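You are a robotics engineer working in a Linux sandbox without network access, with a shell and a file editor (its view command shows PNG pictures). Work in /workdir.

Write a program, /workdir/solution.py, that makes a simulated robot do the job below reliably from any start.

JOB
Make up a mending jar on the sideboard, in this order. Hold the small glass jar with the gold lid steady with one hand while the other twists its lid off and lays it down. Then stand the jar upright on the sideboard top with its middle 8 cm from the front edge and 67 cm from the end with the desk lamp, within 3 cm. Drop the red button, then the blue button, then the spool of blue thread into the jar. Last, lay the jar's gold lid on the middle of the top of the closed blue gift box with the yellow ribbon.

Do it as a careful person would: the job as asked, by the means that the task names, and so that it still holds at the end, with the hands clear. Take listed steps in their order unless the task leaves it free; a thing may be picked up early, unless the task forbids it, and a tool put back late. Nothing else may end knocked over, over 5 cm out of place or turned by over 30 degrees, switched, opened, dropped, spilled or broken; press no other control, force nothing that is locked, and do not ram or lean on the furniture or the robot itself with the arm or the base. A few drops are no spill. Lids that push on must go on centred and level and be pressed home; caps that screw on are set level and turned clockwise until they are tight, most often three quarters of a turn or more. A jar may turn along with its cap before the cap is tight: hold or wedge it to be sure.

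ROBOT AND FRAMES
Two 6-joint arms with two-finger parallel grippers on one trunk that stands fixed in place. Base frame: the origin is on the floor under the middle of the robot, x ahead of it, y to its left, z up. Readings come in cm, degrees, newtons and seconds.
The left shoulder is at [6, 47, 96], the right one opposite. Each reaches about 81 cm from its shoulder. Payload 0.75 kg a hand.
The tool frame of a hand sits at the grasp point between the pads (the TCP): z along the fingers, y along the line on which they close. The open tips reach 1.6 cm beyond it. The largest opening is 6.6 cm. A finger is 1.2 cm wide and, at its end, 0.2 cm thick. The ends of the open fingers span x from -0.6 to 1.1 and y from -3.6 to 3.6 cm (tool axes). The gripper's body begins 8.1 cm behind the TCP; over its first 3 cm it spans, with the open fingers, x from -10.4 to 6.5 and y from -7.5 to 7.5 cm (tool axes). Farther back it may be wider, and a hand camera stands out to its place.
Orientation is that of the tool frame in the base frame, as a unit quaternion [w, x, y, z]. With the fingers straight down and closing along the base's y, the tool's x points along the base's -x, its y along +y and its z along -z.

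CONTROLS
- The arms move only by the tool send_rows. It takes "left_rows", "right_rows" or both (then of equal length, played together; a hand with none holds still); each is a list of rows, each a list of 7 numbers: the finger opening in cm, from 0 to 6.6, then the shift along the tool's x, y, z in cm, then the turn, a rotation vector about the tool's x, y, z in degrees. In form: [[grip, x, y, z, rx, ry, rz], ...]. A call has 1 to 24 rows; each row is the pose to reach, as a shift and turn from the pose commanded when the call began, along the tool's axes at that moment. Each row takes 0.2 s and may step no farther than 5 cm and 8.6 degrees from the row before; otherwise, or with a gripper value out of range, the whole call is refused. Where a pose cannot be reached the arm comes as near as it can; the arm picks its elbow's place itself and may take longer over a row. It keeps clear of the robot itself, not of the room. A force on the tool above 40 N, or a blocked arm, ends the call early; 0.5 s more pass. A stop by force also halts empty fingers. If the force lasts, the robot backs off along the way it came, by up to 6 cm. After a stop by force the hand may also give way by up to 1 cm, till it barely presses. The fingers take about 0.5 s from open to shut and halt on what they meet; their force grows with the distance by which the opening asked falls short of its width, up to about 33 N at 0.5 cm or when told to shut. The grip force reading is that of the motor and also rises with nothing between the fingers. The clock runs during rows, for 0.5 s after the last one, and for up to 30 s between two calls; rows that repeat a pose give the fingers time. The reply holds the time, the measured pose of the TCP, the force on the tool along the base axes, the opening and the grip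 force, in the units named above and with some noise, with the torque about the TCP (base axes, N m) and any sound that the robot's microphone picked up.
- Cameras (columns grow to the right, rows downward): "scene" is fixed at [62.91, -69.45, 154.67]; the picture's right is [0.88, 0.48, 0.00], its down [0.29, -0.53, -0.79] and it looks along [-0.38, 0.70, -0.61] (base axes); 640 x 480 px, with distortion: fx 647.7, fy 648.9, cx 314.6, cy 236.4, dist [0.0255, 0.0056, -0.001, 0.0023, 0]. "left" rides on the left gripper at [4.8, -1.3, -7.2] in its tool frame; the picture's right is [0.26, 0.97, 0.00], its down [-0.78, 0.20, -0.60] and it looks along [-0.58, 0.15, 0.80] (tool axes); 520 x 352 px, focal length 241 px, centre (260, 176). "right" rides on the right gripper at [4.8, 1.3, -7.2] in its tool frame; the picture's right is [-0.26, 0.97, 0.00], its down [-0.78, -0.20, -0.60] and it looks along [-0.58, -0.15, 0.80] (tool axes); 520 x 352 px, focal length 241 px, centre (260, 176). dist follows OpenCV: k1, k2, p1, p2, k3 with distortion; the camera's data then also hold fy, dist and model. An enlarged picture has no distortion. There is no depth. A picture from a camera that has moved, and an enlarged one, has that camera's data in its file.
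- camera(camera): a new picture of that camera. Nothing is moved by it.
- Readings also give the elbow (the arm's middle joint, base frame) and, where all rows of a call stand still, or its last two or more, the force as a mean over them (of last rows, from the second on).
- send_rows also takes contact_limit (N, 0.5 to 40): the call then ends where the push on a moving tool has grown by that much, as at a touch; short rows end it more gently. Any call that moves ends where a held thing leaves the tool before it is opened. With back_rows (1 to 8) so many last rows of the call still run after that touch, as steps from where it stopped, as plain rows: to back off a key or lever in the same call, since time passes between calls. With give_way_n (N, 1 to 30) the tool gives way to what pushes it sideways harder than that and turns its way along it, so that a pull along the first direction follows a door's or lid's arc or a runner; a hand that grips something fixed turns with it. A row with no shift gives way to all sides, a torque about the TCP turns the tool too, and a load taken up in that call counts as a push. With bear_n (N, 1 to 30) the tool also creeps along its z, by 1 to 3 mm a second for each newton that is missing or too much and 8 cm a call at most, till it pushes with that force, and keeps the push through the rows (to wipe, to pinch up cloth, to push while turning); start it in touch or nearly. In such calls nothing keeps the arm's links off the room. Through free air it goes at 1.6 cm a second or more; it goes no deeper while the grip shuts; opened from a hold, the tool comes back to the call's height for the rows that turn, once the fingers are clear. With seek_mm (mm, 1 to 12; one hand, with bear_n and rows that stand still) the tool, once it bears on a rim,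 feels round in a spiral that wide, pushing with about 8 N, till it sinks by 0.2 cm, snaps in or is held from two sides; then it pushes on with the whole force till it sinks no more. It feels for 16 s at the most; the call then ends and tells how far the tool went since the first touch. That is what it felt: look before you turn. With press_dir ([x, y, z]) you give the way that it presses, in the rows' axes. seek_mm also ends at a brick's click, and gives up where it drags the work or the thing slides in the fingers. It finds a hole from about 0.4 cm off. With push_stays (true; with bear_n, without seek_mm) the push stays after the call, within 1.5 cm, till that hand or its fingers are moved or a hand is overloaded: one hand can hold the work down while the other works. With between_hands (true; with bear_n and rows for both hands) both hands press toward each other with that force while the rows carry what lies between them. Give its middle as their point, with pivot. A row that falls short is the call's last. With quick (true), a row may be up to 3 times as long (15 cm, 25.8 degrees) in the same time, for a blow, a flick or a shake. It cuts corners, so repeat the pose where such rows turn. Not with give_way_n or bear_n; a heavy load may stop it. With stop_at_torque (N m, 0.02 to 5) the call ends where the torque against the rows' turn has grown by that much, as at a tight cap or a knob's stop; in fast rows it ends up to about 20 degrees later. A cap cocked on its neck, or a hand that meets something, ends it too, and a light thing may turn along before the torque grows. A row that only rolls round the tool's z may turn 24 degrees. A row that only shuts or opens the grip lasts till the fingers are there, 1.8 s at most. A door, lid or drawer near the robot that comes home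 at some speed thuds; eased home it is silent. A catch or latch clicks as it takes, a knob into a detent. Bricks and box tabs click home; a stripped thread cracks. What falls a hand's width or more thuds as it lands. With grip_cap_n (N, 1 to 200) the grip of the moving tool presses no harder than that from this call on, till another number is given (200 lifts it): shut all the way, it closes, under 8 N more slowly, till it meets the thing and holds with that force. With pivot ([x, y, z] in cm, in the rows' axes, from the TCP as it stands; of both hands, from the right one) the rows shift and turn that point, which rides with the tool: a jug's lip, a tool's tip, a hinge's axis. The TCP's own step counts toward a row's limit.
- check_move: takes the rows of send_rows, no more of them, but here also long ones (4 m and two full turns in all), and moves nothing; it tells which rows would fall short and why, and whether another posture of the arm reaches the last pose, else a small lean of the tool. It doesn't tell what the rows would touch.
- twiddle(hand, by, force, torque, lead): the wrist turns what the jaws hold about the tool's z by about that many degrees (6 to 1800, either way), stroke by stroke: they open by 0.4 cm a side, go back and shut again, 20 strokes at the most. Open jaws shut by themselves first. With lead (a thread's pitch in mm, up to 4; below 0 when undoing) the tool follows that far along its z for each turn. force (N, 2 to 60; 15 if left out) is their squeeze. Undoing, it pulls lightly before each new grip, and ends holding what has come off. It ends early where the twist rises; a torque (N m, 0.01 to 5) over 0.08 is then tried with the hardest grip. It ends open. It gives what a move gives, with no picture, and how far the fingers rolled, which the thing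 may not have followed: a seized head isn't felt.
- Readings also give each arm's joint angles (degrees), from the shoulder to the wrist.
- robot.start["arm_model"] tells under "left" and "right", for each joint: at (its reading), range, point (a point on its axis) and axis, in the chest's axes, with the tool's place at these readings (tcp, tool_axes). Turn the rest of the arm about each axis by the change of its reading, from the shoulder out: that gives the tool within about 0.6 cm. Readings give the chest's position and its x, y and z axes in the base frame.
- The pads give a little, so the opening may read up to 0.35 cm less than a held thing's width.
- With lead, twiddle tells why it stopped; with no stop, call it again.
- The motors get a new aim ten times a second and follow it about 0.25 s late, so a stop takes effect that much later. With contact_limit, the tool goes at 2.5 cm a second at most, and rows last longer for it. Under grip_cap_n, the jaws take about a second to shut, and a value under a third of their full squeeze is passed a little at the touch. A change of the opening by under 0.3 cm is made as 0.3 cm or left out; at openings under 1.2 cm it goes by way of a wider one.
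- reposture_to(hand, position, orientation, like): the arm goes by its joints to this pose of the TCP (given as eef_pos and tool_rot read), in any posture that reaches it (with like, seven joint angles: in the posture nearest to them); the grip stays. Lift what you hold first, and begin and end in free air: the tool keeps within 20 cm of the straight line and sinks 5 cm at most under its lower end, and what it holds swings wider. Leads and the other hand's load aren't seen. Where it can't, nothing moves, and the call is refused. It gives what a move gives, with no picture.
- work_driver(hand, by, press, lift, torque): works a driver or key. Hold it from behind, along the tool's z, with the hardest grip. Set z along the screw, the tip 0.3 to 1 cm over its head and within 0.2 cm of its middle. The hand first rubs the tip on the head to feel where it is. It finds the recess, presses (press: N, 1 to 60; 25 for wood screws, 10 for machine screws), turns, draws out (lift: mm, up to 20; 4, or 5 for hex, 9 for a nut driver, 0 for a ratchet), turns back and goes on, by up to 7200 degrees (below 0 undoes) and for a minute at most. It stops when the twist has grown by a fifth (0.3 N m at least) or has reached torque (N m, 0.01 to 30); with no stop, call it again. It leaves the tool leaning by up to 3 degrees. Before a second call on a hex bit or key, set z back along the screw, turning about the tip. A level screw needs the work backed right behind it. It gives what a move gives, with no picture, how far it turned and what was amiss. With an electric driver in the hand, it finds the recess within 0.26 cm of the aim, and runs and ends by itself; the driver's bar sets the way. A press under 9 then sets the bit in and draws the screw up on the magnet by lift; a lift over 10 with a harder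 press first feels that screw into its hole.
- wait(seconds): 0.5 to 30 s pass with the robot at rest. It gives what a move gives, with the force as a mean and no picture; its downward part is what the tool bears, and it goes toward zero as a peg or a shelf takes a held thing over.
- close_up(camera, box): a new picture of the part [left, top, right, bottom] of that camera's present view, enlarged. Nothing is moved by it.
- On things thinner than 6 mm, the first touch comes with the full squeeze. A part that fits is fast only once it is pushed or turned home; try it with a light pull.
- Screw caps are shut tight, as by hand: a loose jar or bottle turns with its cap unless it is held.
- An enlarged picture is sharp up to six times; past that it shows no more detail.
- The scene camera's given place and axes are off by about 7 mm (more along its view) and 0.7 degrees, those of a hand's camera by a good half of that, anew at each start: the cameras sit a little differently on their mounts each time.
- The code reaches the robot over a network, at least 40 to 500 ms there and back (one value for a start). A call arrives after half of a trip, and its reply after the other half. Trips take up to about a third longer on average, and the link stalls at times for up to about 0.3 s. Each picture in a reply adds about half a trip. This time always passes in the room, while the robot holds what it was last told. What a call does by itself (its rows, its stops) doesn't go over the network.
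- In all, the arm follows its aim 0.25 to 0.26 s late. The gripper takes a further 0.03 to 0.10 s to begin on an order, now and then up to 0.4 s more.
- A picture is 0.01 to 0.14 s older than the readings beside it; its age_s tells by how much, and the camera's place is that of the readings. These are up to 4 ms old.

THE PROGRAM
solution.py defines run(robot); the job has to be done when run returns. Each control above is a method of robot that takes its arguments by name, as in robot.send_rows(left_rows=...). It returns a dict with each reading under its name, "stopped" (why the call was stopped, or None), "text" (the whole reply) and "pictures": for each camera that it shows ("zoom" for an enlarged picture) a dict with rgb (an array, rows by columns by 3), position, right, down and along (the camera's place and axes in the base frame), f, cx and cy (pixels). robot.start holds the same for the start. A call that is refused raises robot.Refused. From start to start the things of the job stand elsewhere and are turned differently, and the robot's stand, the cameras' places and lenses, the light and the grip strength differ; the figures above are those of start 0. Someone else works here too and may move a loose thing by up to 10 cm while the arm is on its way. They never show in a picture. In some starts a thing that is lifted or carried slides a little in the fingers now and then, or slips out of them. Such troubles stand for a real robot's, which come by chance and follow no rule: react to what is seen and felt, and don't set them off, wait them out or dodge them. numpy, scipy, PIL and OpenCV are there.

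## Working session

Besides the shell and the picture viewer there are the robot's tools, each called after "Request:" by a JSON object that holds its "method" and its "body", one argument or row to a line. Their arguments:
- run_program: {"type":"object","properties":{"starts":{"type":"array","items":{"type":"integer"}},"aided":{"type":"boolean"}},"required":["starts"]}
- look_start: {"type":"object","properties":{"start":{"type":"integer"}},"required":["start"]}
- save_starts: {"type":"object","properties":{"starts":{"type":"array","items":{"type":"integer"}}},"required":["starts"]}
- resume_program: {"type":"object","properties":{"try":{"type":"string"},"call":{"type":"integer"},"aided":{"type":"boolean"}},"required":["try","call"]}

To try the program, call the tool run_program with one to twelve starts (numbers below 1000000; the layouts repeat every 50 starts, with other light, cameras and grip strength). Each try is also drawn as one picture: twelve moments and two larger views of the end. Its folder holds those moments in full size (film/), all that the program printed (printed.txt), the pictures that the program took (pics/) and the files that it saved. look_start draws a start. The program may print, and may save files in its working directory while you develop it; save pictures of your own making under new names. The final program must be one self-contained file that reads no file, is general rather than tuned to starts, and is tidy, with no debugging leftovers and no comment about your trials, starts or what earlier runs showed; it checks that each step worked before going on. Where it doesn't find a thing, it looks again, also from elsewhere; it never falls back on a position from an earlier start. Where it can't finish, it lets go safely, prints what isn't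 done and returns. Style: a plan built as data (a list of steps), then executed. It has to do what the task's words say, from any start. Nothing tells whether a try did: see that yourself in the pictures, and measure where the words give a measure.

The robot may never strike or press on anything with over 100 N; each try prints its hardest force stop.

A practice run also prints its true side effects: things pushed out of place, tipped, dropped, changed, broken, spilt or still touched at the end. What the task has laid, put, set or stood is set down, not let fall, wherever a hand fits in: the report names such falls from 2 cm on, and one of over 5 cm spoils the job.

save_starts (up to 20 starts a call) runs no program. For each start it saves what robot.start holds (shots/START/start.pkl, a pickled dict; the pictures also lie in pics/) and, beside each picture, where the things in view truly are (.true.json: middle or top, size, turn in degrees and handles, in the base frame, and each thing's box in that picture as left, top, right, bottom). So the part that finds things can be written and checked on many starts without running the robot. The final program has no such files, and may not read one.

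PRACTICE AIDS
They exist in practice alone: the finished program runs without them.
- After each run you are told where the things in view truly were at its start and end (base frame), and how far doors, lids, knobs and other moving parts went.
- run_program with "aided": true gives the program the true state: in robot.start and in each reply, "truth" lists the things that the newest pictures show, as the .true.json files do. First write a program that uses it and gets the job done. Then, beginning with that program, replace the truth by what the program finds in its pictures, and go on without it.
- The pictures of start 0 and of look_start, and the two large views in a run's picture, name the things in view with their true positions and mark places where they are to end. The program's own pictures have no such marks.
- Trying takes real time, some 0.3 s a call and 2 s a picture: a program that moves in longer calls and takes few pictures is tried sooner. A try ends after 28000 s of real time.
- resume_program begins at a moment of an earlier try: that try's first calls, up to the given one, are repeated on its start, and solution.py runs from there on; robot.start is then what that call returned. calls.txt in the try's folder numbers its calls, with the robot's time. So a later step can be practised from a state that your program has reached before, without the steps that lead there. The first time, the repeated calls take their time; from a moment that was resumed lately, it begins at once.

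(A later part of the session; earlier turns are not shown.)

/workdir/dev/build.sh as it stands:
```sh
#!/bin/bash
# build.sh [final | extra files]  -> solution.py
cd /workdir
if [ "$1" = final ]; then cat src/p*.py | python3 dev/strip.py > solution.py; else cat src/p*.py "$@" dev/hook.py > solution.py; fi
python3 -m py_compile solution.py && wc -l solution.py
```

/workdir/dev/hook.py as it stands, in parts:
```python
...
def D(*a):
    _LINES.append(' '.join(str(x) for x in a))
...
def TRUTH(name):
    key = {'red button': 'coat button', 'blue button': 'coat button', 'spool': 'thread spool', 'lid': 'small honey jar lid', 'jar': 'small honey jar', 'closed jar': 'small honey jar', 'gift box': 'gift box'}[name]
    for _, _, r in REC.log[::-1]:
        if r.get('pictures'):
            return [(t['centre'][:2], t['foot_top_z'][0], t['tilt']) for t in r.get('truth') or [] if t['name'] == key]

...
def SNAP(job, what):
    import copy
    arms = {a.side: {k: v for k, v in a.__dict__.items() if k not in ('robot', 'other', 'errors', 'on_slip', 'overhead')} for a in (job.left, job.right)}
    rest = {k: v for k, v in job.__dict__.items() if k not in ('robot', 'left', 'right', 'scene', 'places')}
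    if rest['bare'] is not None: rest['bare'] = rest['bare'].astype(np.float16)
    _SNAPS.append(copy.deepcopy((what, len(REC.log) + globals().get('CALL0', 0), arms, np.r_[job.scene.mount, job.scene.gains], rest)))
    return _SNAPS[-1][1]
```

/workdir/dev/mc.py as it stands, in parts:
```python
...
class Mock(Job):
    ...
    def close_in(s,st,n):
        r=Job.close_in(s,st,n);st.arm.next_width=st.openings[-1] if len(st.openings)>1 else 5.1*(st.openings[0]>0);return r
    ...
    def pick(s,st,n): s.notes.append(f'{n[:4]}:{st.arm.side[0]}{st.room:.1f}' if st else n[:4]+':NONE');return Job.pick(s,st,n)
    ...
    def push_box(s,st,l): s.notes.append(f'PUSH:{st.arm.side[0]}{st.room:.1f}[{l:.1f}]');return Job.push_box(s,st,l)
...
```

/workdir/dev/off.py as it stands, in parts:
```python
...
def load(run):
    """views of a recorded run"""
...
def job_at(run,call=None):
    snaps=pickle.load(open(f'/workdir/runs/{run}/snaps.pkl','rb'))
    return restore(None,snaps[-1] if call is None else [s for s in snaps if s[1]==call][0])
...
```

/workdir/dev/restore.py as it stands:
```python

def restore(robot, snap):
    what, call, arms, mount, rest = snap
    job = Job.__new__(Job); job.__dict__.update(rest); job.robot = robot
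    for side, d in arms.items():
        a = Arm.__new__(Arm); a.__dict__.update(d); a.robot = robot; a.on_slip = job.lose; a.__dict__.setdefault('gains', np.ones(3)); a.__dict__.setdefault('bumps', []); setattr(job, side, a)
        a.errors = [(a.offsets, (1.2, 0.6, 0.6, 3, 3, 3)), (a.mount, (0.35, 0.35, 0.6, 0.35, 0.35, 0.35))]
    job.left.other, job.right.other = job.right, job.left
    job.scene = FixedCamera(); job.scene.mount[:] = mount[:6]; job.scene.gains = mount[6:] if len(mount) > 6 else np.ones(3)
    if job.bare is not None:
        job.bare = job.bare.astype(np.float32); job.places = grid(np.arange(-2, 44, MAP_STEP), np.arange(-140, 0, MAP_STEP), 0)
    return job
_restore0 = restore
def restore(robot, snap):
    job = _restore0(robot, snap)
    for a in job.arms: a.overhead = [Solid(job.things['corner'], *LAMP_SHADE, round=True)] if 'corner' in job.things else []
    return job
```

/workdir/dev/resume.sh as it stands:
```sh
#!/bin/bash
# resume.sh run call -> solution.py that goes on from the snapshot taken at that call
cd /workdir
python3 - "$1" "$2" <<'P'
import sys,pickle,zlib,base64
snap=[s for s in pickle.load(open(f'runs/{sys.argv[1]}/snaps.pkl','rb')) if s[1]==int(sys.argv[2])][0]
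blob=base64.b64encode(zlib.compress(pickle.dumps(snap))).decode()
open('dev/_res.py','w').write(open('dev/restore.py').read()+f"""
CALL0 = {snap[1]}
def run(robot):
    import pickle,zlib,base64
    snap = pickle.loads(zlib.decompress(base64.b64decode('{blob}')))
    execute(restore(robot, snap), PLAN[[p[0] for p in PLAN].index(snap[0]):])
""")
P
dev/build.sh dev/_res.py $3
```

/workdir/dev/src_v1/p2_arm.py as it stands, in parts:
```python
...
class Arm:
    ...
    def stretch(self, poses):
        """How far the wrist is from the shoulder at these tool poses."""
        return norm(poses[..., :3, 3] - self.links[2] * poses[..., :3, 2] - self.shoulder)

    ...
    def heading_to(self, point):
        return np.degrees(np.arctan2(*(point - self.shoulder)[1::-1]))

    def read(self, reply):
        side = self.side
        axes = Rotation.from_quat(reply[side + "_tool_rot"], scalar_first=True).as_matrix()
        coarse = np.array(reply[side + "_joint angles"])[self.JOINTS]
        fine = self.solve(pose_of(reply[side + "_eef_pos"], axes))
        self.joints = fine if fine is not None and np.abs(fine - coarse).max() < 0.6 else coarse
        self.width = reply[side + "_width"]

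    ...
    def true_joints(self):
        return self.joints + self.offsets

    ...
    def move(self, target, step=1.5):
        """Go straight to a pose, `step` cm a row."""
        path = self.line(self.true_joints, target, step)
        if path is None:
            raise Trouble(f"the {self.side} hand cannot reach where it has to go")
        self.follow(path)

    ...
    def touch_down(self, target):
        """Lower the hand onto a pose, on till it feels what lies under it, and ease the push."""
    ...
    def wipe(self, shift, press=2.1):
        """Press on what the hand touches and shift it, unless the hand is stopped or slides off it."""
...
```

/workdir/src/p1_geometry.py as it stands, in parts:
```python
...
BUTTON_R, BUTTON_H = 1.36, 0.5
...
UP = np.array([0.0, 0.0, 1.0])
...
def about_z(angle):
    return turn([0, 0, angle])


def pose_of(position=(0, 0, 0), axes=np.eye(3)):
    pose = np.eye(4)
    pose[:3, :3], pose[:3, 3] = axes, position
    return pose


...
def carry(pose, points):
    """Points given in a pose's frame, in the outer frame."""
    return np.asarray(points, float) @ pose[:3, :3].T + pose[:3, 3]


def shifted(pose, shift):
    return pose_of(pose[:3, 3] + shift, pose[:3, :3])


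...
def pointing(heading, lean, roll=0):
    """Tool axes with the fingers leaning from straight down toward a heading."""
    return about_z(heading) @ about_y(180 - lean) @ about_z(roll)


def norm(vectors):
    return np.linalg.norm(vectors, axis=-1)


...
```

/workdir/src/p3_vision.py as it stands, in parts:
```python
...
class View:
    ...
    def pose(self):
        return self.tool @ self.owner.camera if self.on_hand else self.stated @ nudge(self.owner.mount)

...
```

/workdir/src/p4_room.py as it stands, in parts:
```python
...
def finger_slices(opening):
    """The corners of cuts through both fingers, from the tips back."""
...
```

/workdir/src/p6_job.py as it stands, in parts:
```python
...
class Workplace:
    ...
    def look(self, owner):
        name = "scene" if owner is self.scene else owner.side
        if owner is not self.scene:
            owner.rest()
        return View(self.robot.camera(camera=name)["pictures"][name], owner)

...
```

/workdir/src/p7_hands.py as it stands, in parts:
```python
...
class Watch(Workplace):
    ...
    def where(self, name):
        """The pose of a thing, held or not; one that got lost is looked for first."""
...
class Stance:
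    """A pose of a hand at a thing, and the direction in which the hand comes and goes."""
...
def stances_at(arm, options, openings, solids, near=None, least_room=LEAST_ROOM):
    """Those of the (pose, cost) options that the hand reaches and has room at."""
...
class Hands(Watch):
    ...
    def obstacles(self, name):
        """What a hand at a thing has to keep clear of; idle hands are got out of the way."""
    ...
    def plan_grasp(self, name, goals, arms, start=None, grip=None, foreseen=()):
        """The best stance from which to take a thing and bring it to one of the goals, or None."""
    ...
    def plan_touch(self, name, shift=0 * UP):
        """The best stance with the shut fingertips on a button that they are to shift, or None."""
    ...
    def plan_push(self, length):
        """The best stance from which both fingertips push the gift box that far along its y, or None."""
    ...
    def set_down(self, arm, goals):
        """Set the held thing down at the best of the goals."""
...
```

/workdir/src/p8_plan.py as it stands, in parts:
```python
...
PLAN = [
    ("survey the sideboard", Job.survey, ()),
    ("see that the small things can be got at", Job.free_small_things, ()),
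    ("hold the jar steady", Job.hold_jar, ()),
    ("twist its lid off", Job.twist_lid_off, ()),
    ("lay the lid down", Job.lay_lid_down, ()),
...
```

```bash
cd /workdir && cat > dev/u33.py <<'E'
exec(open('/workdir/dev/off.py').read())
d='/workdir/runs/'+sys.argv[1];job=job_at(sys.argv[1]);st,log=pickle.load(open(d+'/rec.pkl','rb'));side=sys.argv[4] if len(sys.argv)>4 else 'right';a=getattr(job,side)
tips=finger_slices(0)[:,0].reshape(-1,3)
for i,(n,kw,r) in enumerate(log):
    if 'left_eef_pos' in r: a.read(r)
    if int(sys.argv[2])<=i+1<=int(sys.argv[3]):
        b=[(t['centre'],t['tilt']) for t in r.get('truth') or [] if t['name']=='coat button' and t['centre'][0]>45]
        c=carry(a.pose,tips);c=c[np.argsort(c[:,2])[:2]]
        print(i+1,n[:6],len(kw.get(side+'_rows',[])),a.pose[:3,3],c[0],a.true_joints.round(1),'w',a.width,r.get(side+'_force'),b,'STOP' if r.get('stopped') else '')
E
python3 dev/u33.py 058_start191 157 210; echo; grep -n "spot red" runs/058_start141/dbg.txt | head -20 | cut -c1-150;  awk '/drop the red/{f=1} f' runs/058_start141/dbg.txt | cut -c1-200 | grep -v settle | head -50
```

```text
157 camera 0 [57.39  2.78 83.71] [58.07  2.92 82.1 ] [ 46.7  57.3  53.2 -25.4  22.4  -6.2] w 0.0 None [([60.0, 4.3, 80.2], 0)] 
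158 send_r 7 [58.81  3.9  82.54] [59.49  4.05 80.92] [ 46.3  63.7  42.7 -20.8  25.8 -11.3] w 0.0 [-22.9, -23.9, 4.5] [([60.0, 4.3, 80.2], 0)] 
159 send_r 3 [58.98  4.03 82.01] [59.66  4.18 80.4 ] [ 46.3  64.8  41.6 -20.8  25.5 -11.2] w 0.0 [-16.7, -17.8, 6.6] [([60.0, 4.3, 80.2], 0)] 
160 send_r 1 [59.01  4.05 82.07] [59.7   4.21 80.47] [ 46.3  64.8  41.8 -20.8  25.1 -11.1] w 0.0 [-22.8, -23.4, 4.2] [([60.0, 4.3, 80.2], 0)] 
161 send_r 5 [59.44  4.48 81.96] [60.16  4.67 80.38] [ 46.2  66.2  40.2 -21.8  23.6 -10.5] w 0.0 [-8.5, -8.7, 12.1] [([60.0, 4.3, 80.2], 0)] 
162 send_r 11 [56.6   3.43 81.58] [57.28  3.58 79.97] [ 47.7  59.2  53.9 -30.4  20.1  -0.1] w 0.0 [21.0, 20.6, -2.7] [([59.9, 4.3, 80.2], 0)] 
163 send_r 2 [56.6   3.41 81.58] [57.29  3.56 79.97] [ 47.7  59.2  53.9 -30.3  20.2  -0.4] w 0.0 [-17.6, -19.8, 5.1] [([59.9, 4.3, 80.2], 0)] 
164 send_r 2 [56.65  3.4  81.59] [57.34  3.55 79.98] [ 47.6  59.3  53.7 -30.1  20.3  -0.7] w 0.0 [-17.1, -19.0, 6.3] [([59.9, 4.3, 80.2], 0)] 
165 send_r 3 [55.91  2.69 82.38] [56.57  2.82 80.76] [ 47.7  56.2  58.  -31.   20.    0.5] w 0.0 [18.6, 22.1, -8.8] [([59.9, 4.3, 80.2], 0)] 
166 wait 0 [55.88  2.69 82.39] [56.54  2.82 80.77] [ 47.8  56.1  58.1 -31.1  20.    0.6] w 0.0 [17.4, 20.7, -8.9] [([59.9, 4.3, 80.2], 0)] 
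167 camera 0 [55.88  2.69 82.39] [56.54  2.82 80.77] [ 47.8  56.1  58.1 -31.1  20.    0.6] w 0.0 None [([59.9, 4.3, 80.2], 0)] 
168 send_r 4 [54.17  1.77 87.97] [54.85  1.92 86.36] [ 48.4  46.5  66.1 -30.6  20.9   0. ] w 0.0 [16.8, 19.1, -7.1] [([59.9, 4.3, 80.2], 0)] 
169 wait 0 [54.14  1.74 87.97] [54.83  1.88 86.36] [ 48.4  46.4  66.1 -30.9  21.2   0.4] w 0.0 [16.9, 17.8, -7.4] [([59.9, 4.3, 80.2], 0)] 
170 camera 0 [54.14  1.74 87.97] [54.83  1.88 86.36] [ 48.4  46.4  66.1 -30.9  21.2   0.4] w 0.0 None [([59.9, 4.3, 80.2], 0)] 
171 send_r 1 [54.89  1.12 87.71] [55.57  1.3  86.1 ] [ 47.3  46.5  67.  -31.   18.9   1.5] w 0.0 [2.3, 4.2, 5.2] [([59.9, 4.3, 80.2], 0)] 
172 send_r 1 [54.88  0.86 86.69] [55.55  1.02 85.07] [ 47.2  47.3  67.2 -31.5  18.9   2.1] w 0.0 [2.8, 2.6, 4.4] [([59.9, 4.3, 80.2], 0)] 
173 wait 0 [54.87  0.83 86.61] [55.54  0.99 84.99] [ 47.2  47.3  67.2 -31.7  19.    2.2] w 0.0 [1.5, 2.2, 4.1] [([59.9, 4.3, 80.2], 0)] 
174 camera 0 [54.87  0.83 86.61] [55.54  0.99 84.99] [ 47.2  47.3  67.2 -31.7  19.    2.2] w 0.0 None [([59.9, 4.3, 80.2], 0)] 
175 camera 0 [54.87  0.83 86.61] [55.54  0.99 84.99] [ 47.2  47.3  67.2 -31.7  19.    2.2] w 0.0 None [([59.9, 4.3, 80.2], 0)] 
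176 send_r 8 [57.64  2.84 83.58] [58.3   2.99 81.96] [ 46.5  58.1  51.9 -23.6  22.9  -6.7] w 0.0 [-19.8, -20.3, 4.4] [([59.9, 4.3, 80.2], 0)] 
177 wait 0 [57.69  2.87 83.57] [58.35  3.02 81.95] [ 46.5  58.2  51.6 -23.5  23.   -6.9] w 0.0 [-19.1, -21.1, 3.3] [([59.9, 4.3, 80.2], 0)] 
178 camera 0 [57.69  2.87 83.57] [58.35  3.02 81.95] [ 46.5  58.2  51.6 -23.5  23.   -6.9] w 0.0 None [([59.9, 4.3, 80.2], 0)] 
179 send_r 7 [59.22  3.78 82.48] [59.89  3.94 80.86] [ 46.   64.5  41.2 -19.6  26.4 -11.3] w 0.0 [-23.5, -25.1, 4.3] [([59.9, 4.3, 80.2], 0)] 
180 send_r 1 [59.26  3.82 82.67] [59.92  3.98 81.05] [ 46.   64.5  40.9 -19.2  26.7 -11.7] w 0.0 [10.4, 10.1, -3.6] [([59.9, 4.3, 80.2], 0)] 
181 send_r 4 [59.25  3.88 82.07] [59.92  4.05 80.46] [ 46.   65.1  41.  -20.1  25.7 -10.7] w 0.0 [5.6, 5.2, 4.8] [([59.9, 4.3, 80.2], 0)] 
182 send_r 1 [59.25  3.88 82.04] [59.91  4.05 80.42] [ 46.   65.1  41.2 -19.9  25.5 -10.9] w 0.0 [-1.0, -0.8, 5.1] [([59.9, 4.3, 80.2], 0)] 
183 send_r 5 [59.58  4.26 81.98] [60.29  4.47 80.39] [ 46.   66.   40.4 -21.6  23.6  -9.4] w 0.0 [-15.8, -17.7, 10.6] [([59.9, 4.3, 80.2], 1)] 
184 send_r 10 [56.83  3.57 81.59] [57.49  3.74 79.97] [ 47.6  59.9  52.5 -29.   20.7  -0.3] w 0.0 [21.1, 21.2, -2.4] [([58.4, 4.0, 81.4], 107)] 
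185 send_r 2 [56.79  3.56 81.57] [57.46  3.73 79.96] [ 47.5  59.8  52.9 -28.8  20.2  -0.7] w 0.0 [2.3, 3.5, 3.6] [([58.3, 4.0, 81.4], 107)] 
186 send_r 2 [56.79  3.56 81.58] [57.46  3.73 79.96] [ 47.6  59.8  52.9 -29.2  20.3  -0.2] w 0.0 [-2.9, -4.6, 4.7] [([58.3, 4.0, 81.4], 107)] 
187 send_r 3 [55.98  2.83 82.44] [56.63  2.98 80.82] [ 47.7  56.4  57.5 -30.6  20.1   1.4] w 0.0 [20.1, 22.2, -8.1] [([58.0, 4.1, 81.3], 126)] 
188 wait 0 [55.94  2.82 82.44] [56.6   2.97 80.81] [ 47.7  56.3  57.7 -30.3  19.9   1. ] w 0.0 [18.8, 21.6, -7.7] [([58.1, 4.2, 81.1], 135)] 
189 camera 0 [55.94  2.82 82.44] [56.6   2.97 80.81] [ 47.7  56.3  57.7 -30.3  19.9   1. ] w 0.0 None [([58.1, 4.2, 81.2], 135)] 
190 send_r 4 [54.43  1.95 88.1 ] [55.11  2.11 86.48] [ 48.4  47.   64.9 -30.4  21.5   1.4] w 0.0 [17.1, 18.0, -6.6] [([58.2, 4.2, 80.2], 180)] 
191 wait 0 [54.35  1.95 88.12] [55.02  2.11 86.5 ] [ 48.4  46.9  65.1 -30.6  21.4   1.6] w 0.0 [16.2, 16.0, -7.6] [([58.2, 4.2, 80.2], 180)] 
192 camera 0 [54.35  1.95 88.12] [55.02  2.11 86.5 ] [ 48.4  46.9  65.1 -30.6  21.4   1.6] w 0.0 None [([58.2, 4.2, 80.2], 180)] 
193 send_r 3 [53.9   0.81 87.04] [54.43  0.97 85.37] [ 46.4  46.   66.7 -13.   22.3 -16.9] w 0.0 [18.8, 19.0, -6.5] [([58.2, 4.2, 80.2], 180)] 
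194 wait 0 [53.88  0.79 87.05] [54.41  0.96 85.38] [ 46.4  46.   66.6 -13.1  22.5 -16.7] w 0.0 [16.4, 19.5, -5.9] [([58.2, 4.2, 80.2], 180)] 
195 camera 0 [53.88  0.79 87.05] [54.41  0.96 85.38] [ 46.4  46.   66.6 -13.1  22.5 -16.7] w 0.0 None [([58.2, 4.2, 80.2], 180)] 
196 camera 0 [53.88  0.79 87.05] [54.41  0.96 85.38] [ 46.4  46.   66.6 -13.1  22.5 -16.7] w 0.0 None [([58.2, 4.2, 80.2], 180)] 
197 send_r 6 [56.56  2.8  84.74] [57.1   2.96 83.08] [ 46.   55.8  52.2 -11.1  26.7 -19.2] w 0.0 [-21.6, -20.7, 2.4] [([58.2, 4.2, 80.2], 180)] 
198 send_r 1 [56.58  2.87 84.12] [57.13  3.04 82.46] [ 46.   56.3  52.7 -11.8  25.3 -18.5] w 0.0 [4.7, 4.8, 5.9] [([58.2, 4.2, 80.2], 180)] 
199 wait 0 [56.59  2.86 84.01] [57.13  3.03 82.35] [ 45.9  56.4  52.6 -11.4  25.3 -18.9] w 0.0 [3.3, 2.8, 4.5] [([58.2, 4.2, 80.2], 180)] 
200 camera 0 [56.59  2.86 84.01] [57.13  3.03 82.35] [ 45.9  56.4  52.6 -11.4  25.3 -18.9] w 0.0 None [([58.2, 4.2, 80.2], 180)] 
201 send_r 7 [57.76  3.85 82.51] [58.28  4.   80.84] [ 45.8  63.1  41.5  -9.1  30.8 -21.4] w 0.0 [-24.4, -24.0, 3.4] [([58.2, 4.2, 80.2], 180)] 
202 send_r 1 [57.9   3.93 82.88] [58.42  4.08 81.21] [ 45.8  63.3  40.6  -9.1  31.5 -21.4] w 0.0 [-24.4, -24.7, 2.7] [([58.2, 4.2, 80.2], 180)] 
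203 send_r 2 [57.8   3.74 82.3 ] [58.32  3.87 80.62] [ 45.7  63.3  41.6  -9.6  30.8 -21.2] w 0.0 [22.6, 21.7, -4.4] [([58.2, 4.2, 80.2], 180)] 
204 send_r 1 [57.77  3.73 82.37] [58.28  3.87 80.69] [ 45.7  63.2  41.6  -9.4  31.  -21.4] w 0.0 [-5.3, -7.4, -6.1] [([58.2, 4.2, 80.2], 180)] 
205 send_r 1 [57.74  3.81 82.57] [58.26  3.94 80.9 ] [ 45.9  63.1  41.3  -9.7  31.4 -20.9] w 0.0 [-20.7, -22.4, 1.4] [([58.2, 4.2, 80.2], 180)] 
206 send_r 1 [57.84  3.94 82.93] [58.36  4.08 81.26] [ 45.9  63.2  40.5  -9.6  31.8 -20.9] w 0.0 [-23.7, -24.4, 1.9] [([58.2, 4.2, 80.2], 180)] 
207 send_r 4 [57.87  4.01 82.33] [58.41  4.17 80.67] [ 45.8  63.5  41.4  -9.5  29.8 -21.2] w 0.0 [4.8, 5.4, 4.1] [([58.2, 4.2, 80.2], 180)] 
208 send_r 1 [57.85  3.96 82.11] [58.37  4.11 80.45] [ 45.8  63.7  41.5  -9.3  29.8 -21.3] w 0.0 [-22.5, -23.2, 3.5] [([58.2, 4.2, 80.2], 180)] 
209 send_r 5 [58.33  4.36 82.03] [58.9   4.55 80.38] [ 45.8  64.9  40.2 -10.6  28.1 -20.4] w 0.0 [-18.9, -19.1, 10.2] [([58.2, 4.2, 80.2], 180)] 
210 send_r 9 [55.42  3.89 82.07] [55.96  4.06 80.4 ] [ 47.4  58.3  52.5 -13.8  24.2 -15.8] w 0.0 [21.0, 20.9, -0.5] [([57.4, 3.9, 80.3], 179)] 

123:spot red button [52.67  2.18 80.  ] [-6.97 -2.05  0.  ] 0.65 [([53.0, 2.4], 80.0, 0), ([35.7, -5.4], 80.0, 0)]
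128:spot red button [52.67  2.18 80.  ] [0. 0. 0.] 0.0 [([53.0, 2.4], 80.0, 0), ([35.7, -5.4], 80.0, 0)]
152:spot red button [52.67  2.33 80.  ] [-0.07 -0.1   0.  ] 0.43 [([53.0, 2.4], 80.0, 0), ([35.7, -5.4], 80.0, 0)]
155:spot red button [52.57  2.27 80.  ] [-0.11 -0.06  0.  ] 0.97 [([53.0, 2.4], 80.0, 0), ([35.7, -5.4], 80.0, 0)]
== drop the red button into the jar 134
touch plan None -inf
TROUBLE no hand can get at the red button 134
== drop the red button into the jar 134
touch plan None -inf
TROUBLE no hand can get at the red button 134
== drop the red button into the jar 134
touch plan None -inf
touch plan ('right', array([ 0.53,  0.53, -0.66]), np.float64(0.9539411869017673), np.float64(0.8032434842971956)) -inf
drag 0.25 [-10.08  -3.67   0.  ]
push plan 4 1.5000000000000027 1.5000000000000009 -inf 0.9539411869017673
touch plan ('right', array([ 0.59,  0.46, -0.66]), np.float64(1.7376181399903357), np.float64(0.7635127151889423)) -inf
drag 0.7 [-8.08  0.33  0.  ]
push plan 6 1.2754919126313922 1.4444784842813343 -inf 1.7376181399903357
touch plan ('right', array([ 0.67,  0.38, -0.64]), np.float64(1.90734594150512), np.float64(0.7518983573049107)) -inf
drag 1 [-5.08 -0.67  0.  ]
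push plan 8 0.8127357099906508 1.2817075148467785 -inf 1.90734594150512
touch plan ('left', array([ 0.76, -0.04, -0.65]), np.float64(1.6393101644382568), np.float64(0.5795650270980339)) -inf
drag 1 [-7.08  0.33  0.  ]
push plan 10 0.3386893627238548 0.9810215768846859 -inf 1.6062144424088887
travel right [48.03 -4.81 92.16] 1 0.7 [ 40.  32.  77.  25.  43. -69.]
travel right [ 16.31 -32.26 113.99] 1 1.3 [ 55. -31. 103.   0. 108.  -0.]
travel left [ 42.74  17.85 106.  ] 1 2.5 [38. 23. 58. -0. 99.  1.]
travel left [ 40.24  11.03 106.  ] 1 2.5 [ 50.  24.  56.  -8.  93. 112.]
pushed 6 [49.78 14.01 80.  ] [49.85 14.32 80.  ] [ 0.    0.   -0.55] 0.8923076923076922 [([50.0, 14.3], 80.0, 0)]
touch plan ('right', array([ 0.62,  0.43, -0.66]), np.float64(1.7760102646741602), np.float64(0.755184288275313)) -inf
drag 0.7 [-9.08  0.33  0.  ]
travel left [ 16.31  32.26 113.99] 1 2.5 [ 55. -31. 103.  -0. 108.  -0.]
travel right [55.12  0.82 86.64] 1 0.0 [ 46.  47.  67. -25.  18.  -5.]
spot red button [52.67  2.18 80.  ] [-6.97 -2.05  0.  ] 0.65 [([53.0, 2.4], 80.0, 0), ([35.7, -5.4], 80.0, 0)]
TROUBLE the red button has been moved 155
== drop the red button into the jar 155
pick red button ('right', array([52.36,  2.  , 81.68]), np.float64(44.0), 4.4, np.float64(0.7), np.float64(0.9), array([0., 0., 1.]))
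travel right [52.36  2.   88.68] 3 -0.2 [ 51.  46.  62. -27.  33.  39.]
spot red button [52.67  2.18 80.  ] [0. 0. 0.] 0.0 [([53.0, 2.4], 80.0, 0), ([35.7, -5.4], 80.0, 0)]
TROUBLE the red button is not where it was 159
== drop the red button into the jar 159
travel right [ 36.19 -11.   106.  ] 1 0.0 [50. 23. 57.  0. 99.  2.]
spot jar [42.75 -6.06 80.  ] [-0.03 -0.    0.  ] 1.0 [([43.0, -6.0], 80.0, 0)]
in jar red button 0.0
travel right [ 38.71 -22.56 106.  ] 1 2.5 [ 29.   1.  91.  17.  76. -56.]
spot jar [42.76 -6.12 80.  ] [ 0.01 -0.06  0.  ] 1.0 [([43.0, -6.0], 80.0, 0)]
in jar red button 0.0
travel right [ 33.11  -5.41 106.  ] 1 2.5 [ 60.  24.  56.  -8.  93. 111.]
spot jar [42.85 -6.03 80.  ] [0.09 0.09 0.  ] 1.0 [([43.0, -6.0], 80.0, 0)]
in jar red button 0.0
travel right [ 16.31 -32.26 113.99] 1 2.5 [ 55. -31. 103.  -0. 108.  -0.]
travel left [ 39.26  13.7  106.  ] 1 2.5 [45. 24. 57.  0. 99.  1.]
travel left [ 47.77  18.89 106.  ] 1 2.5 [ 28.  20.  65.  16.  82. -51.]
travel left [ 36.53   8.18 106.  ] 1 2.5 [ 55.  24.  58.  -8.  92. 110.]
```

```bash
cd /workdir && grep -n "def pointing" -A8 src/p1_geometry.py && cat > dev/x_fric.py <<'E'
def tpos(job):
    job.look(job.scene)
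    c=[t for t in TRUTH('blue button') if t[0][1]<-12]
    return (np.array(c[0][0]),c[0][2]) if c else (np.zeros(2),-1)
def experiment(job):
    n='blue button';arm=job.right;home=np.array([43.,-24,80])
    goals=[(pose_of(home),0)]
    job.set_down(job.pick(job.plan_grasp(n,goals,[arm]),n),goals)
    res=[]
    V=[(lean,roll,op,d) for lean,roll,op in [(50,0,0),(50,20,0),(50,-20,0),(50,60,0),(50,0,1.4),(30,0,0),(10,0,0),(30,90,0),(30,180,0),(50,10,0)] for d in (180,0)]
    for lean,roll,op,d in V:
        try:
            p=job.where(n)[:3,3].copy();h=arm.heading_to(p)
            tips=finger_slices(op)[:,0].reshape(-1,3);pose=pose_of(p,pointing(h,lean,roll));c=carry(pose,tips)
            pose=shifted(pose,p+BUTTON_H*UP-c[c[:,2]<c[:,2].min()+0.1].mean(0))
            st=Stance(arm,pose,(op,),way_out=UP.astype(float))
            sh=about_z(h+d)@[1.5,0,0]
            job.close_in(st,n);a,_=tpos(job)
            arm.touch_down(st.pose);t0=arm.pose[:3,3].copy();arm.wipe(sh);t1=arm.pose[:3,3].copy()
            arm.move(shifted(arm.pose,4*UP));b,tilt=tpos(job)
            u=sh[:2]/1.5
            res.append((lean,roll,op,d,round(float((t1-t0)[:2]@u),1),round(float((b-a)@u),1),tilt));D('RESULT',res[-1])
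            job.things[n]=shifted(job.things[n],np.r_[b-a,0])
        except Trouble as t: D('T',lean,roll,op,d,t)
PLAN[6]=(PLAN[6][0],experiment,());PLAN=PLAN[:7]
E
dev/resume.sh 058_start191 131 dev/x_fric.py
```

```text
97:def pointing(heading, lean, roll=0):
98-    """Tool axes with the fingers leaning from straight down toward a heading."""
99-    return about_z(heading) @ about_y(180 - lean) @ about_z(roll)
100-
101-
102-def norm(vectors):
103-    return np.linalg.norm(vectors, axis=-1)
104-
105-
2239 solution.py
```

Request:
{"method": "resume_program", "body": {
  "try": "058_start191",
  "call": 131,
  "aided": true
}}

```text
start 191: the program ran to its end; ended at 329 s after 125 calls; force stops 0; side effects: none; picture: runs/059_start191/film.png
truly, at the start (base frame, cm): small honey jar middle [50.0, 8.0, 95.5], turned -90.0 degrees; coat button middle [60.0, 4.3, 80.2], turned 27.0 degrees; jar small top [50.0, 8.0, 92.7], turned -90.0 degrees; coat button middle [35.7, -5.4, 80.2], turned -150.0 degrees; thread spool middle [49.0, -14.1, 82.1], turned 169.0 degrees; small honey jar lid middle [50.0, 8.0, 98.2], turned -90.0 degrees; gift box lid middle [50.0, 8.0, 89.7], turned -90.0 degrees; twenty pence till key middle [46.0, -45.8, 93.4], slid to -0.0 (shut 0.0, open 0.4); fifty pence till key middle [46.0, -51.4, 93.4], slid to -0.0 (shut 0.0, open 0.4); one pound fifty till key middle [46.0, -57.0, 93.4], slid to -0.0 (shut 0.0, open 0.4); clear till key middle [46.0, -62.6, 93.4], slid to -0.0 (shut 0.0, open 0.4); shop till middle [53.0, -57.0, 90.2], turned -90.0 degrees; till drawer middle [47.6, -57.0, 83.2], slid to 0.0 (shut 0.0, open 15.0); coin middle [39.0, -33.0, 80.1], turned -90.0 degrees; gift box middle [50.0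, 8.0, 84.8], turned -90.0 degrees; coin middle [41.0, -29.0, 80.1], turned -90.0 degrees
truly, at the end (base frame, cm): small honey jar middle [43.2, -5.8, 83.2], turned -119.0 degrees; coat button middle [60.0, 4.3, 80.2], turned 27.0 degrees; jar small top [43.2, -5.8, 80.4], turned -119.0 degrees; coat button middle [43.4, -23.8, 80.2], turned -179.0 degrees; thread spool middle [49.0, -14.1, 82.1], turned 169.0 degrees; small honey jar lid middle [47.6, -26.4, 80.8], turned 130.0 degrees; gift box lid middle [50.0, 8.0, 89.7], turned -90.0 degrees; coin middle [41.0, -21.0, 80.1], turned -90.0 degrees; coin middle [39.0, -25.0, 80.1], turned -90.0 degrees; coin middle [41.0, -29.0, 80.1], turned -90.0 degrees; cash box key middle [53.9, -18.1, 83.6], turned to 0.0 degrees (shut 0.0, open 90.0); coin middle [39.0, -33.0, 80.1], turned -90.0 degrees; cash box lid middle [62.8, -18.0, 87.6], turned to -0.0 degrees (shut 0.0, open 105.0); cash box middle [63.0, -18.0, 82.6], turned -90.0 degrees; top sideboard drawer middle [48.2, -9.0, 63.0], slid to 0.0 (shut 0.0, open 30.8); gift box middle [50.0, 8.0, 84.8], turned -90.0 degrees
truly, parts that move: twenty pence till key slides from 0 (shut) to 4 (open) mm: -0 at the start, -0 to -0 on the way, -0 at the end; fifty pence till key slides from 0 (shut) to 4 (open) mm: -0 at the start, -0 to -0 on the way, -0 at the end; one pound fifty till key slides from 0 (shut) to 4 (open) mm: -0 at the start, -0 to -0 on the way, -0 at the end; clear till key slides from 0 (shut) to 4 (open) mm: -0 at the start, -0 to -0 on the way, -0 at the end; till drawer slides from 0 (shut) to 150 (open) mm: 0 at the start, 0 to 0 on the way, 0 at the end; desk lamp switch slides from 0 (shut) to 2 (open) mm: -0 at the start, -0 to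 -0 on the way, -0 at the end; cash box key turns from 0 (shut) to 90 (open) degrees: 0 at the start, 0 to 0 on the way, 0 at the end; cash box lid turns from 0 (shut) to 105 (open) degrees: -0 at the start, -0 to -0 on the way, -0 at the end
```

```bash
cd /workdir && grep -E "^(T |RESULT|TROUBLE|Trace)" runs/059_start191/dbg.txt | cut -c1-200; grep -v settle runs/059_start191/dbg.txt | sed -n 1,30p | cut -c1-180
```

```text
T 50 0 0 180 the right hand finds no free way
T 50 0 0 0 the right hand finds no free way
T 50 20 0 180 the right hand finds no free way
T 50 20 0 0 the right hand finds no free way
T 50 -20 0 180 the right hand finds no free way
T 50 -20 0 0 the right hand finds no free way
T 50 60 0 180 the right hand finds no free way
T 50 60 0 0 the right hand finds no free way
T 50 0 1.4 180 the right hand finds no free way
T 50 0 1.4 0 the right hand finds no free way
T 30 0 0 180 the right hand cannot reach where it has to go
T 30 0 0 0 the right hand cannot reach where it has to go
RESULT (10, 0, 0, 180, 1.0, 1.0, 0)
RESULT (10, 0, 0, 0, 1.4, 1.4, 0)
T 30 90 0 180 the right hand cannot reach where it has to go
T 30 90 0 0 the right hand cannot reach where it has to go
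T 30 180 0 180 the right hand finds no free way
T 30 180 0 0 the right hand finds no free way
T 50 10 0 180 the right hand finds no free way
T 50 10 0 0 the right hand finds no free way
== drop the red button into the jar 131
pick blue button ('right', array([35.85, -5.49, 81.55]), np.float64(0.0), 4.4, np.float64(1.9), np.float64(0.23), array([-0., -0.,  1.]))
travel right [35.85 -5.49 88.55] 1 -0.0 [54. 36. 71. -0. 74. 49.]
spot blue button [35.54 -5.56 80.  ] [-0.   -0.04  0.  ] 1.0 [([60.0, 4.3], 80.0, 0), ([35.7, -5.4], 80.0, 0)]
spot blue button [35.57 -5.55 80.  ] [0.03 0.01 0.  ] 1.0 [([60.0, 4.3], 80.0, 0), ([35.7, -5.4], 80.0, 0)]
   touch 0.35 [0.06 0.08 0.01]
width 2.65 [0.02 0.12 0.  ]
lift [0. 0. 2.] [0. 0. 0. 0.]
grasp blue button [ 0.06  0.02 -0.14] 0.0 0.63 [35.42 -5.58 82.05] [([60.0, 4.3], 80.0, 0), ([35.6, -5.5], 81.9, 1)]
release blue button (array([ 43.38, -24.19,  81.42]), np.float64(1.7), np.float64(0.15), array([-0.,  0.,  1.]))
travel right [ 43.38 -24.19  83.42] 4 0.0 [31. 27. 97. -0. 56. 56.]
grasp blue button [-0.    0.01 -0.01] 0.0 0.62 [ 43.01 -24.04  81.76] [([60.0, 4.3], 80.0, 0), ([43.1, -24.0], 81.7, 0)]
   touch 0.35 [-0.03  0.03  0.1 ]
clings blue button 1.0 1.0 0.16 1.58
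spot blue button [ 43.06 -24.09  80.  ] [ 0.07 -0.12  0.  ] 1.0 [([60.0, 4.3], 80.0, 0), ([43.1, -24.0], 80.0, 0)]
lift [0. 0. 2.] [0. 0. 0. 0.]
T 50 0 0 180 the right hand finds no free way
lift [0. 0. 2.] [0. 0. 0. 0.]
T 50 0 0 0 the right hand finds no free way
lift [0. 0. 2.] [0. 0. 0. 0.]
T 50 20 0 180 the right hand finds no free way
lift [0. 0. 2.] [0. 0. 0. 0.]
T 50 20 0 0 the right hand finds no free way
lift [0. 0. 2.] [0. 0. 0. 0.]
T 50 -20 0 180 the right hand finds no free way
lift [0. 0. 2.] [0. 0. 0. 0.]
T 50 -20 0 0 the right hand finds no free way
lift [0. 0. 2.] [0. 0. 0. 0.]
T 50 60 0 180 the right hand finds no free way
lift [0. 0. 2.] [0. 0. 0. 0.]
```

```bash
cd /workdir && cat > dev/u34.py <<'E'
exec(open('/workdir/dev/off.py').read())
job=job_at('058_start191',131);n='red button';box=job.things['gift box']
def hlr(pose):
    z=pose[:3,2];h=np.degrees(np.arctan2(z[1],z[0]));l=np.degrees(np.arccos(-z[2]));r=pointing(h,l).T@pose[:3,:3]
    return np.array([h,l,np.degrees(np.arctan2(r[1,0],r[0,0]))]).round()
for L in (6,8,10):
    job.things['gift box']=box@pose_of((0,L,0))
    s=job.plan_touch(n,np.array([-6,0,0.]));print('L',L,s.arm.side,hlr(s.pose),s.room,s.arm.stretch(s.pose))
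    solids=job.obstacles(n);p=job.where(n)[:3,3]
    for arm in job.arms:
      for roll in range(-180,180,20):
        opts=[]
        for h in range(-120,80,4):
            for l in range(10,62,2):
                pose=pose_of(p,pointing(h,l,roll));c=carry(pose,finger_slices(0)[:,0].reshape(-1,3))
                opts.append((shifted(pose,p+.5*UP-c[c[:,2]<c[:,2].min()+.1].mean(0)),0))
        st=stances_at(arm,opts,(0,),solids)
        if st:
            b=max(st,key=lambda s:s.merit);print('  ',arm.side,roll,len(st),hlr(b.pose),round(b.room,1),round(arm.stretch(b.pose),1),'min lean',min(hlr(s.pose)[1] for s in st))
E
python3 dev/u34.py
```

```text
L 6 right [27. 52. 65.] 0.8410020865300112 58.787259774798876
   right -120 1 [  36.   52. -120.] 0.1 57.9 min lean 52.0
   right -60 3 [ 40.  50. -60.] 0.4 58.5 min lean 50.0
   right -40 17 [ 36.  50. -40.] 1.2 58.7 min lean 50.0
   right -20 4 [ 48.  50. -20.] 0.2 58.5 min lean 50.0
   right 60 6 [28. 52. 60.] 0.7 58.5 min lean 52.0
L 8 left [ 5. 52. 60.] 0.9571447474350799 58.638909923558806
   left 60 12 [ 4. 48. 60.] 0.9 58.8 min lean 44.0
   left 80 3 [ 4. 54. 80.] 0.2 58.0 min lean 50.0
   right -120 4 [  32.   50. -120.] 0.8 58.6 min lean 50.0
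   right -80 4 [ 40.  50. -80.] 0.4 58.3 min lean 48.0
   right -60 8 [ 36.  50. -60.] 0.6 58.7 min lean 50.0
   right -40 21 [ 32.  52. -40.] 1.9 58.5 min lean 50.0
   right -20 4 [ 48.  50. -20.] 0.2 58.5 min lean 50.0
   right 40 2 [20. 60. 40.] 0.4 58.2 min lean 60.0
   right 60 6 [28. 52. 60.] 0.7 58.5 min lean 52.0
L 10 left [-3. 49. 57.] 1.67987670458254 57.407956938019915
   left -60 9 [  4.  44. -60.] 1.0 58.5 min lean 40.0
   left -40 6 [  8.  58. -40.] 0.7 57.9 min lean 50.0
   left 0 4 [ 8. 60. -0.] 0.2 57.9 min lean 54.0
   left 20 13 [-32.  32.  20.] 0.7 58.3 min lean 32.0
   left 40 47 [-16.  34.  40.] 1.6 58.7 min lean 32.0
   left 60 48 [-4. 48. 60.] 1.8 57.1 min lean 34.0
   left 80 29 [ 0. 46. 80.] 1.6 58.3 min lean 38.0
   left 100 8 [  8.  50. 100.] 0.9 58.7 min lean 44.0
   right -120 4 [  32.   50. -120.] 0.8 58.6 min lean 50.0
   right -100 3 [  28.   52. -100.] 0.5 58.5 min lean 50.0
   right -80 10 [ 36.  50. -80.] 0.7 58.5 min lean 48.0
   right -60 11 [ 32.  52. -60.] 1.0 58.5 min lean 50.0
   right -40 21 [ 32.  52. -40.] 1.9 58.5 min lean 50.0
   right -20 4 [ 48.  50. -20.] 0.2 58.5 min lean 50.0
   right 40 2 [20. 60. 40.] 0.4 58.2 min lean 60.0
   right 60 6 [28. 52. 60.] 0.7 58.5 min lean 52.0
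```

```bash
cd /workdir && cat > dev/x_fric.py <<'E'
def tpos(job,arm):
    job.look(arm)
    c=[t for t in TRUTH('red button') if t[0][0]>45]
    return (np.array(c[0][0]),c[0][2]) if c else (np.zeros(2),-1)
def trial(job,arm,h,lean,roll,press,d,off=0.3,L=1.3):
    n='red button'
    try:
        p=job.where(n)[:3,3].copy();sh=about_z(d)@[L,0,0]
        tips=finger_slices(0)[:,0].reshape(-1,3);pose=pose_of(p,pointing(h,lean,roll));c=carry(pose,tips)
        pose=shifted(pose,p-off*sh/L+BUTTON_H*UP-c[c[:,2]<c[:,2].min()+0.1].mean(0))
        way=UP-pose[:3,2];st=Stance(arm,pose,(0,),way_out=way/norm(way))
        job.close_in(st,n);a,_=tpos(job,arm)
        arm.touch_down(st.pose);t0=arm.pose[:3,3].copy();arm.wipe(sh,press);t1=arm.pose[:3,3].copy()
        arm.move(shifted(arm.pose,4*st.way_out));b,tilt=tpos(job,arm)
        u=sh[:2]/L
        D('RESULT',arm.side,h,lean,roll,'press',press,'dir',d,'tip',(t1-t0),'button',(b-a),tilt,b)
        job.things[n]=shifted(job.things[n],np.r_[b-a,0]);return b
    except Trouble as t: D('T',lean,roll,press,d,t)
def experiment(job):
    job.push_box(job.plan_push(8),8)
    D('==','pushed',SNAP(job,'drop the red button into the jar'))
    r=job.right
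    for v in [(32,52,-40,2.1,180),(32,52,-40,1.0,180),(32,52,-40,3.5,180),(32,52,-40,2.1,135),(32,52,-40,2.1,215),(28,52,60,2.1,180),(32,50,-120,2.1,180),(48,50,-20,2.1,180),(36,50,-60,2.1,180),(40,50,-80,2.1,180)]:
        trial(job,r,*v)
PLAN[6]=(PLAN[6][0],experiment,());PLAN=PLAN[:7]
E
dev/resume.sh 058_start191 131 dev/x_fric.py
```

```text
2239 solution.py
```

Request:
{"method": "resume_program", "body": {
  "try": "058_start191",
  "call": 131,
  "aided": true
}}

```text
start 191: the program ran to its end; ended at 434 s after 198 calls; force stops 0; side effects: stock gift box lid was pushed out of place; stock gift box was pushed out of place; picture: runs/060_start191/film.png
truly, at the start (base frame, cm): small honey jar middle [50.0, 8.0, 95.5], turned -90.0 degrees; coat button middle [60.0, 4.3, 80.2], turned 27.0 degrees; jar small top [50.0, 8.0, 92.7], turned -90.0 degrees; coat button middle [35.7, -5.4, 80.2], turned -150.0 degrees; thread spool middle [49.0, -14.1, 82.1], turned 169.0 degrees; small honey jar lid middle [50.0, 8.0, 98.2], turned -90.0 degrees; gift box lid middle [50.0, 8.0, 89.7], turned -90.0 degrees; twenty pence till key middle [46.0, -45.8, 93.4], slid to -0.0 (shut 0.0, open 0.4); fifty pence till key middle [46.0, -51.4, 93.4], slid to -0.0 (shut 0.0, open 0.4); one pound fifty till key middle [46.0, -57.0, 93.4], slid to -0.0 (shut 0.0, open 0.4); clear till key middle [46.0, -62.6, 93.4], slid to -0.0 (shut 0.0, open 0.4); shop till middle [53.0, -57.0, 90.2], turned -90.0 degrees; till drawer middle [47.6, -57.0, 83.2], slid to 0.0 (shut 0.0, open 15.0); coin middle [39.0, -33.0, 80.1], turned -90.0 degrees; gift box middle [50.0, 8.0, 84.8], turned -90.0 degrees; coin middle [41.0, -29.0, 80.1], turned -90.0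 degrees
truly, at the end (base frame, cm): small honey jar middle [41.8, -6.9, 83.2], turned -123.0 degrees; coat button middle [54.9, 1.5, 80.2], turned 26.0 degrees; jar small top [41.8, -6.9, 80.4], turned -123.0 degrees; coat button middle [35.7, -5.4, 80.2], turned -150.0 degrees; thread spool middle [49.0, -14.1, 82.1], turned 169.0 degrees; small honey jar lid middle [47.6, -26.4, 80.8], turned 130.0 degrees; gift box lid middle [50.1, 16.1, 89.7], turned -91.0 degrees; gift box middle [50.1, 16.2, 84.8], turned -91.0 degrees; cash box key middle [53.9, -18.1, 83.6], turned to 0.0 degrees (shut 0.0, open 90.0); desk lamp cord middle [71.3, 20.8, 81.9]; cash box lid middle [62.8, -18.0, 87.6], turned to -0.0 degrees (shut 0.0, open 105.0); cash box middle [63.0, -18.0, 82.6], turned -90.0 degrees; coin middle [41.0, -21.0, 80.1], turned -90.0 degrees; coin middle [39.0, -25.0, 80.1], turned -90.0 degrees; coin middle [41.0, -29.0, 80.1], turned -90.0 degrees; desk lamp plug middle [74.8, 32.0, 100.0], turned -90.0 degrees
truly, parts that move: twenty pence till key slides from 0 (shut) to 4 (open) mm: -0 at the start, -0 to -0 on the way, -0 at the end; fifty pence till key slides from 0 (shut) to 4 (open) mm: -0 at the start, -0 to -0 on the way, -0 at the end; one pound fifty till key slides from 0 (shut) to 4 (open) mm: -0 at the start, -0 to -0 on the way, -0 at the end; clear till key slides from 0 (shut) to 4 (open) mm: -0 at the start, -0 to -0 on the way, -0 at the end; till drawer slides from 0 (shut) to 150 (open) mm: 0 at the start, 0 to 0 on the way, 0 at the end; cash box key turns from 0 (shut) to 90 (open) degrees: 0 at the start, 0 to 0 on the way, 0 at the end; cash box lid turns from 0 (shut) to 105 (open) degrees: -0 at the start, -0 to -0 on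 the way, -0 at the end; top sideboard drawer slides from 0 (shut) to 308 (open) mm: 0 at the start, 0 to 0 on the way, 0 at the end
```

```bash
cd /workdir && grep -E "^(T |RESULT|TROUBLE|Trace|==|pushed)" runs/060_start191/dbg.txt | cut -c1-200
```

```text
== drop the red button into the jar 131
pushed 8 [49.91 15.95 80.  ] [50.07 16.13 80.  ] [ 0.    0.   -0.55] 0.9154929577464789 [([50.1, 16.2], 80.0, 0)]
== pushed 145
RESULT right 32 52 -40 press 2.1 dir 180 tip [-1.05 -0.27 -0.03] button [0. 0.] 0 [60.   4.3]
RESULT right 32 52 -40 press 1.0 dir 180 tip [-0.95 -0.22 -0.01] button [0. 0.] 0 [60.   4.3]
RESULT right 32 52 -40 press 3.5 dir 180 tip [-0.9  -0.36 -0.05] button [-1.5 -0.9] 0 [58.5  3.4]
RESULT right 32 52 -40 press 2.1 dir 135 tip [-0.31  0.41  0.03] button [-0.1 -0.1] 0 [58.4  3.3]
RESULT right 32 52 -40 press 2.1 dir 215 tip [ 0.12  0.17 -0.83] button [0. 0.] 0 [58.4  3.3]
RESULT right 28 52 60 press 2.1 dir 180 tip [-0.89 -0.39 -0.04] button [-1.2 -0.8] 0 [57.2  2.5]
RESULT right 32 50 -120 press 2.1 dir 180 tip [-0.98 -0.18  0.  ] button [-1.2 -0.4] 0 [56.   2.1]
T 50 -20 2.1 180 the right hand finds no free way
RESULT right 36 50 -60 press 2.1 dir 180 tip [-0.89 -0.34 -0.1 ] button [-1.1 -0.6] 0 [54.9  1.5]
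T 50 -80 2.1 180 the right hand finds no free way
```

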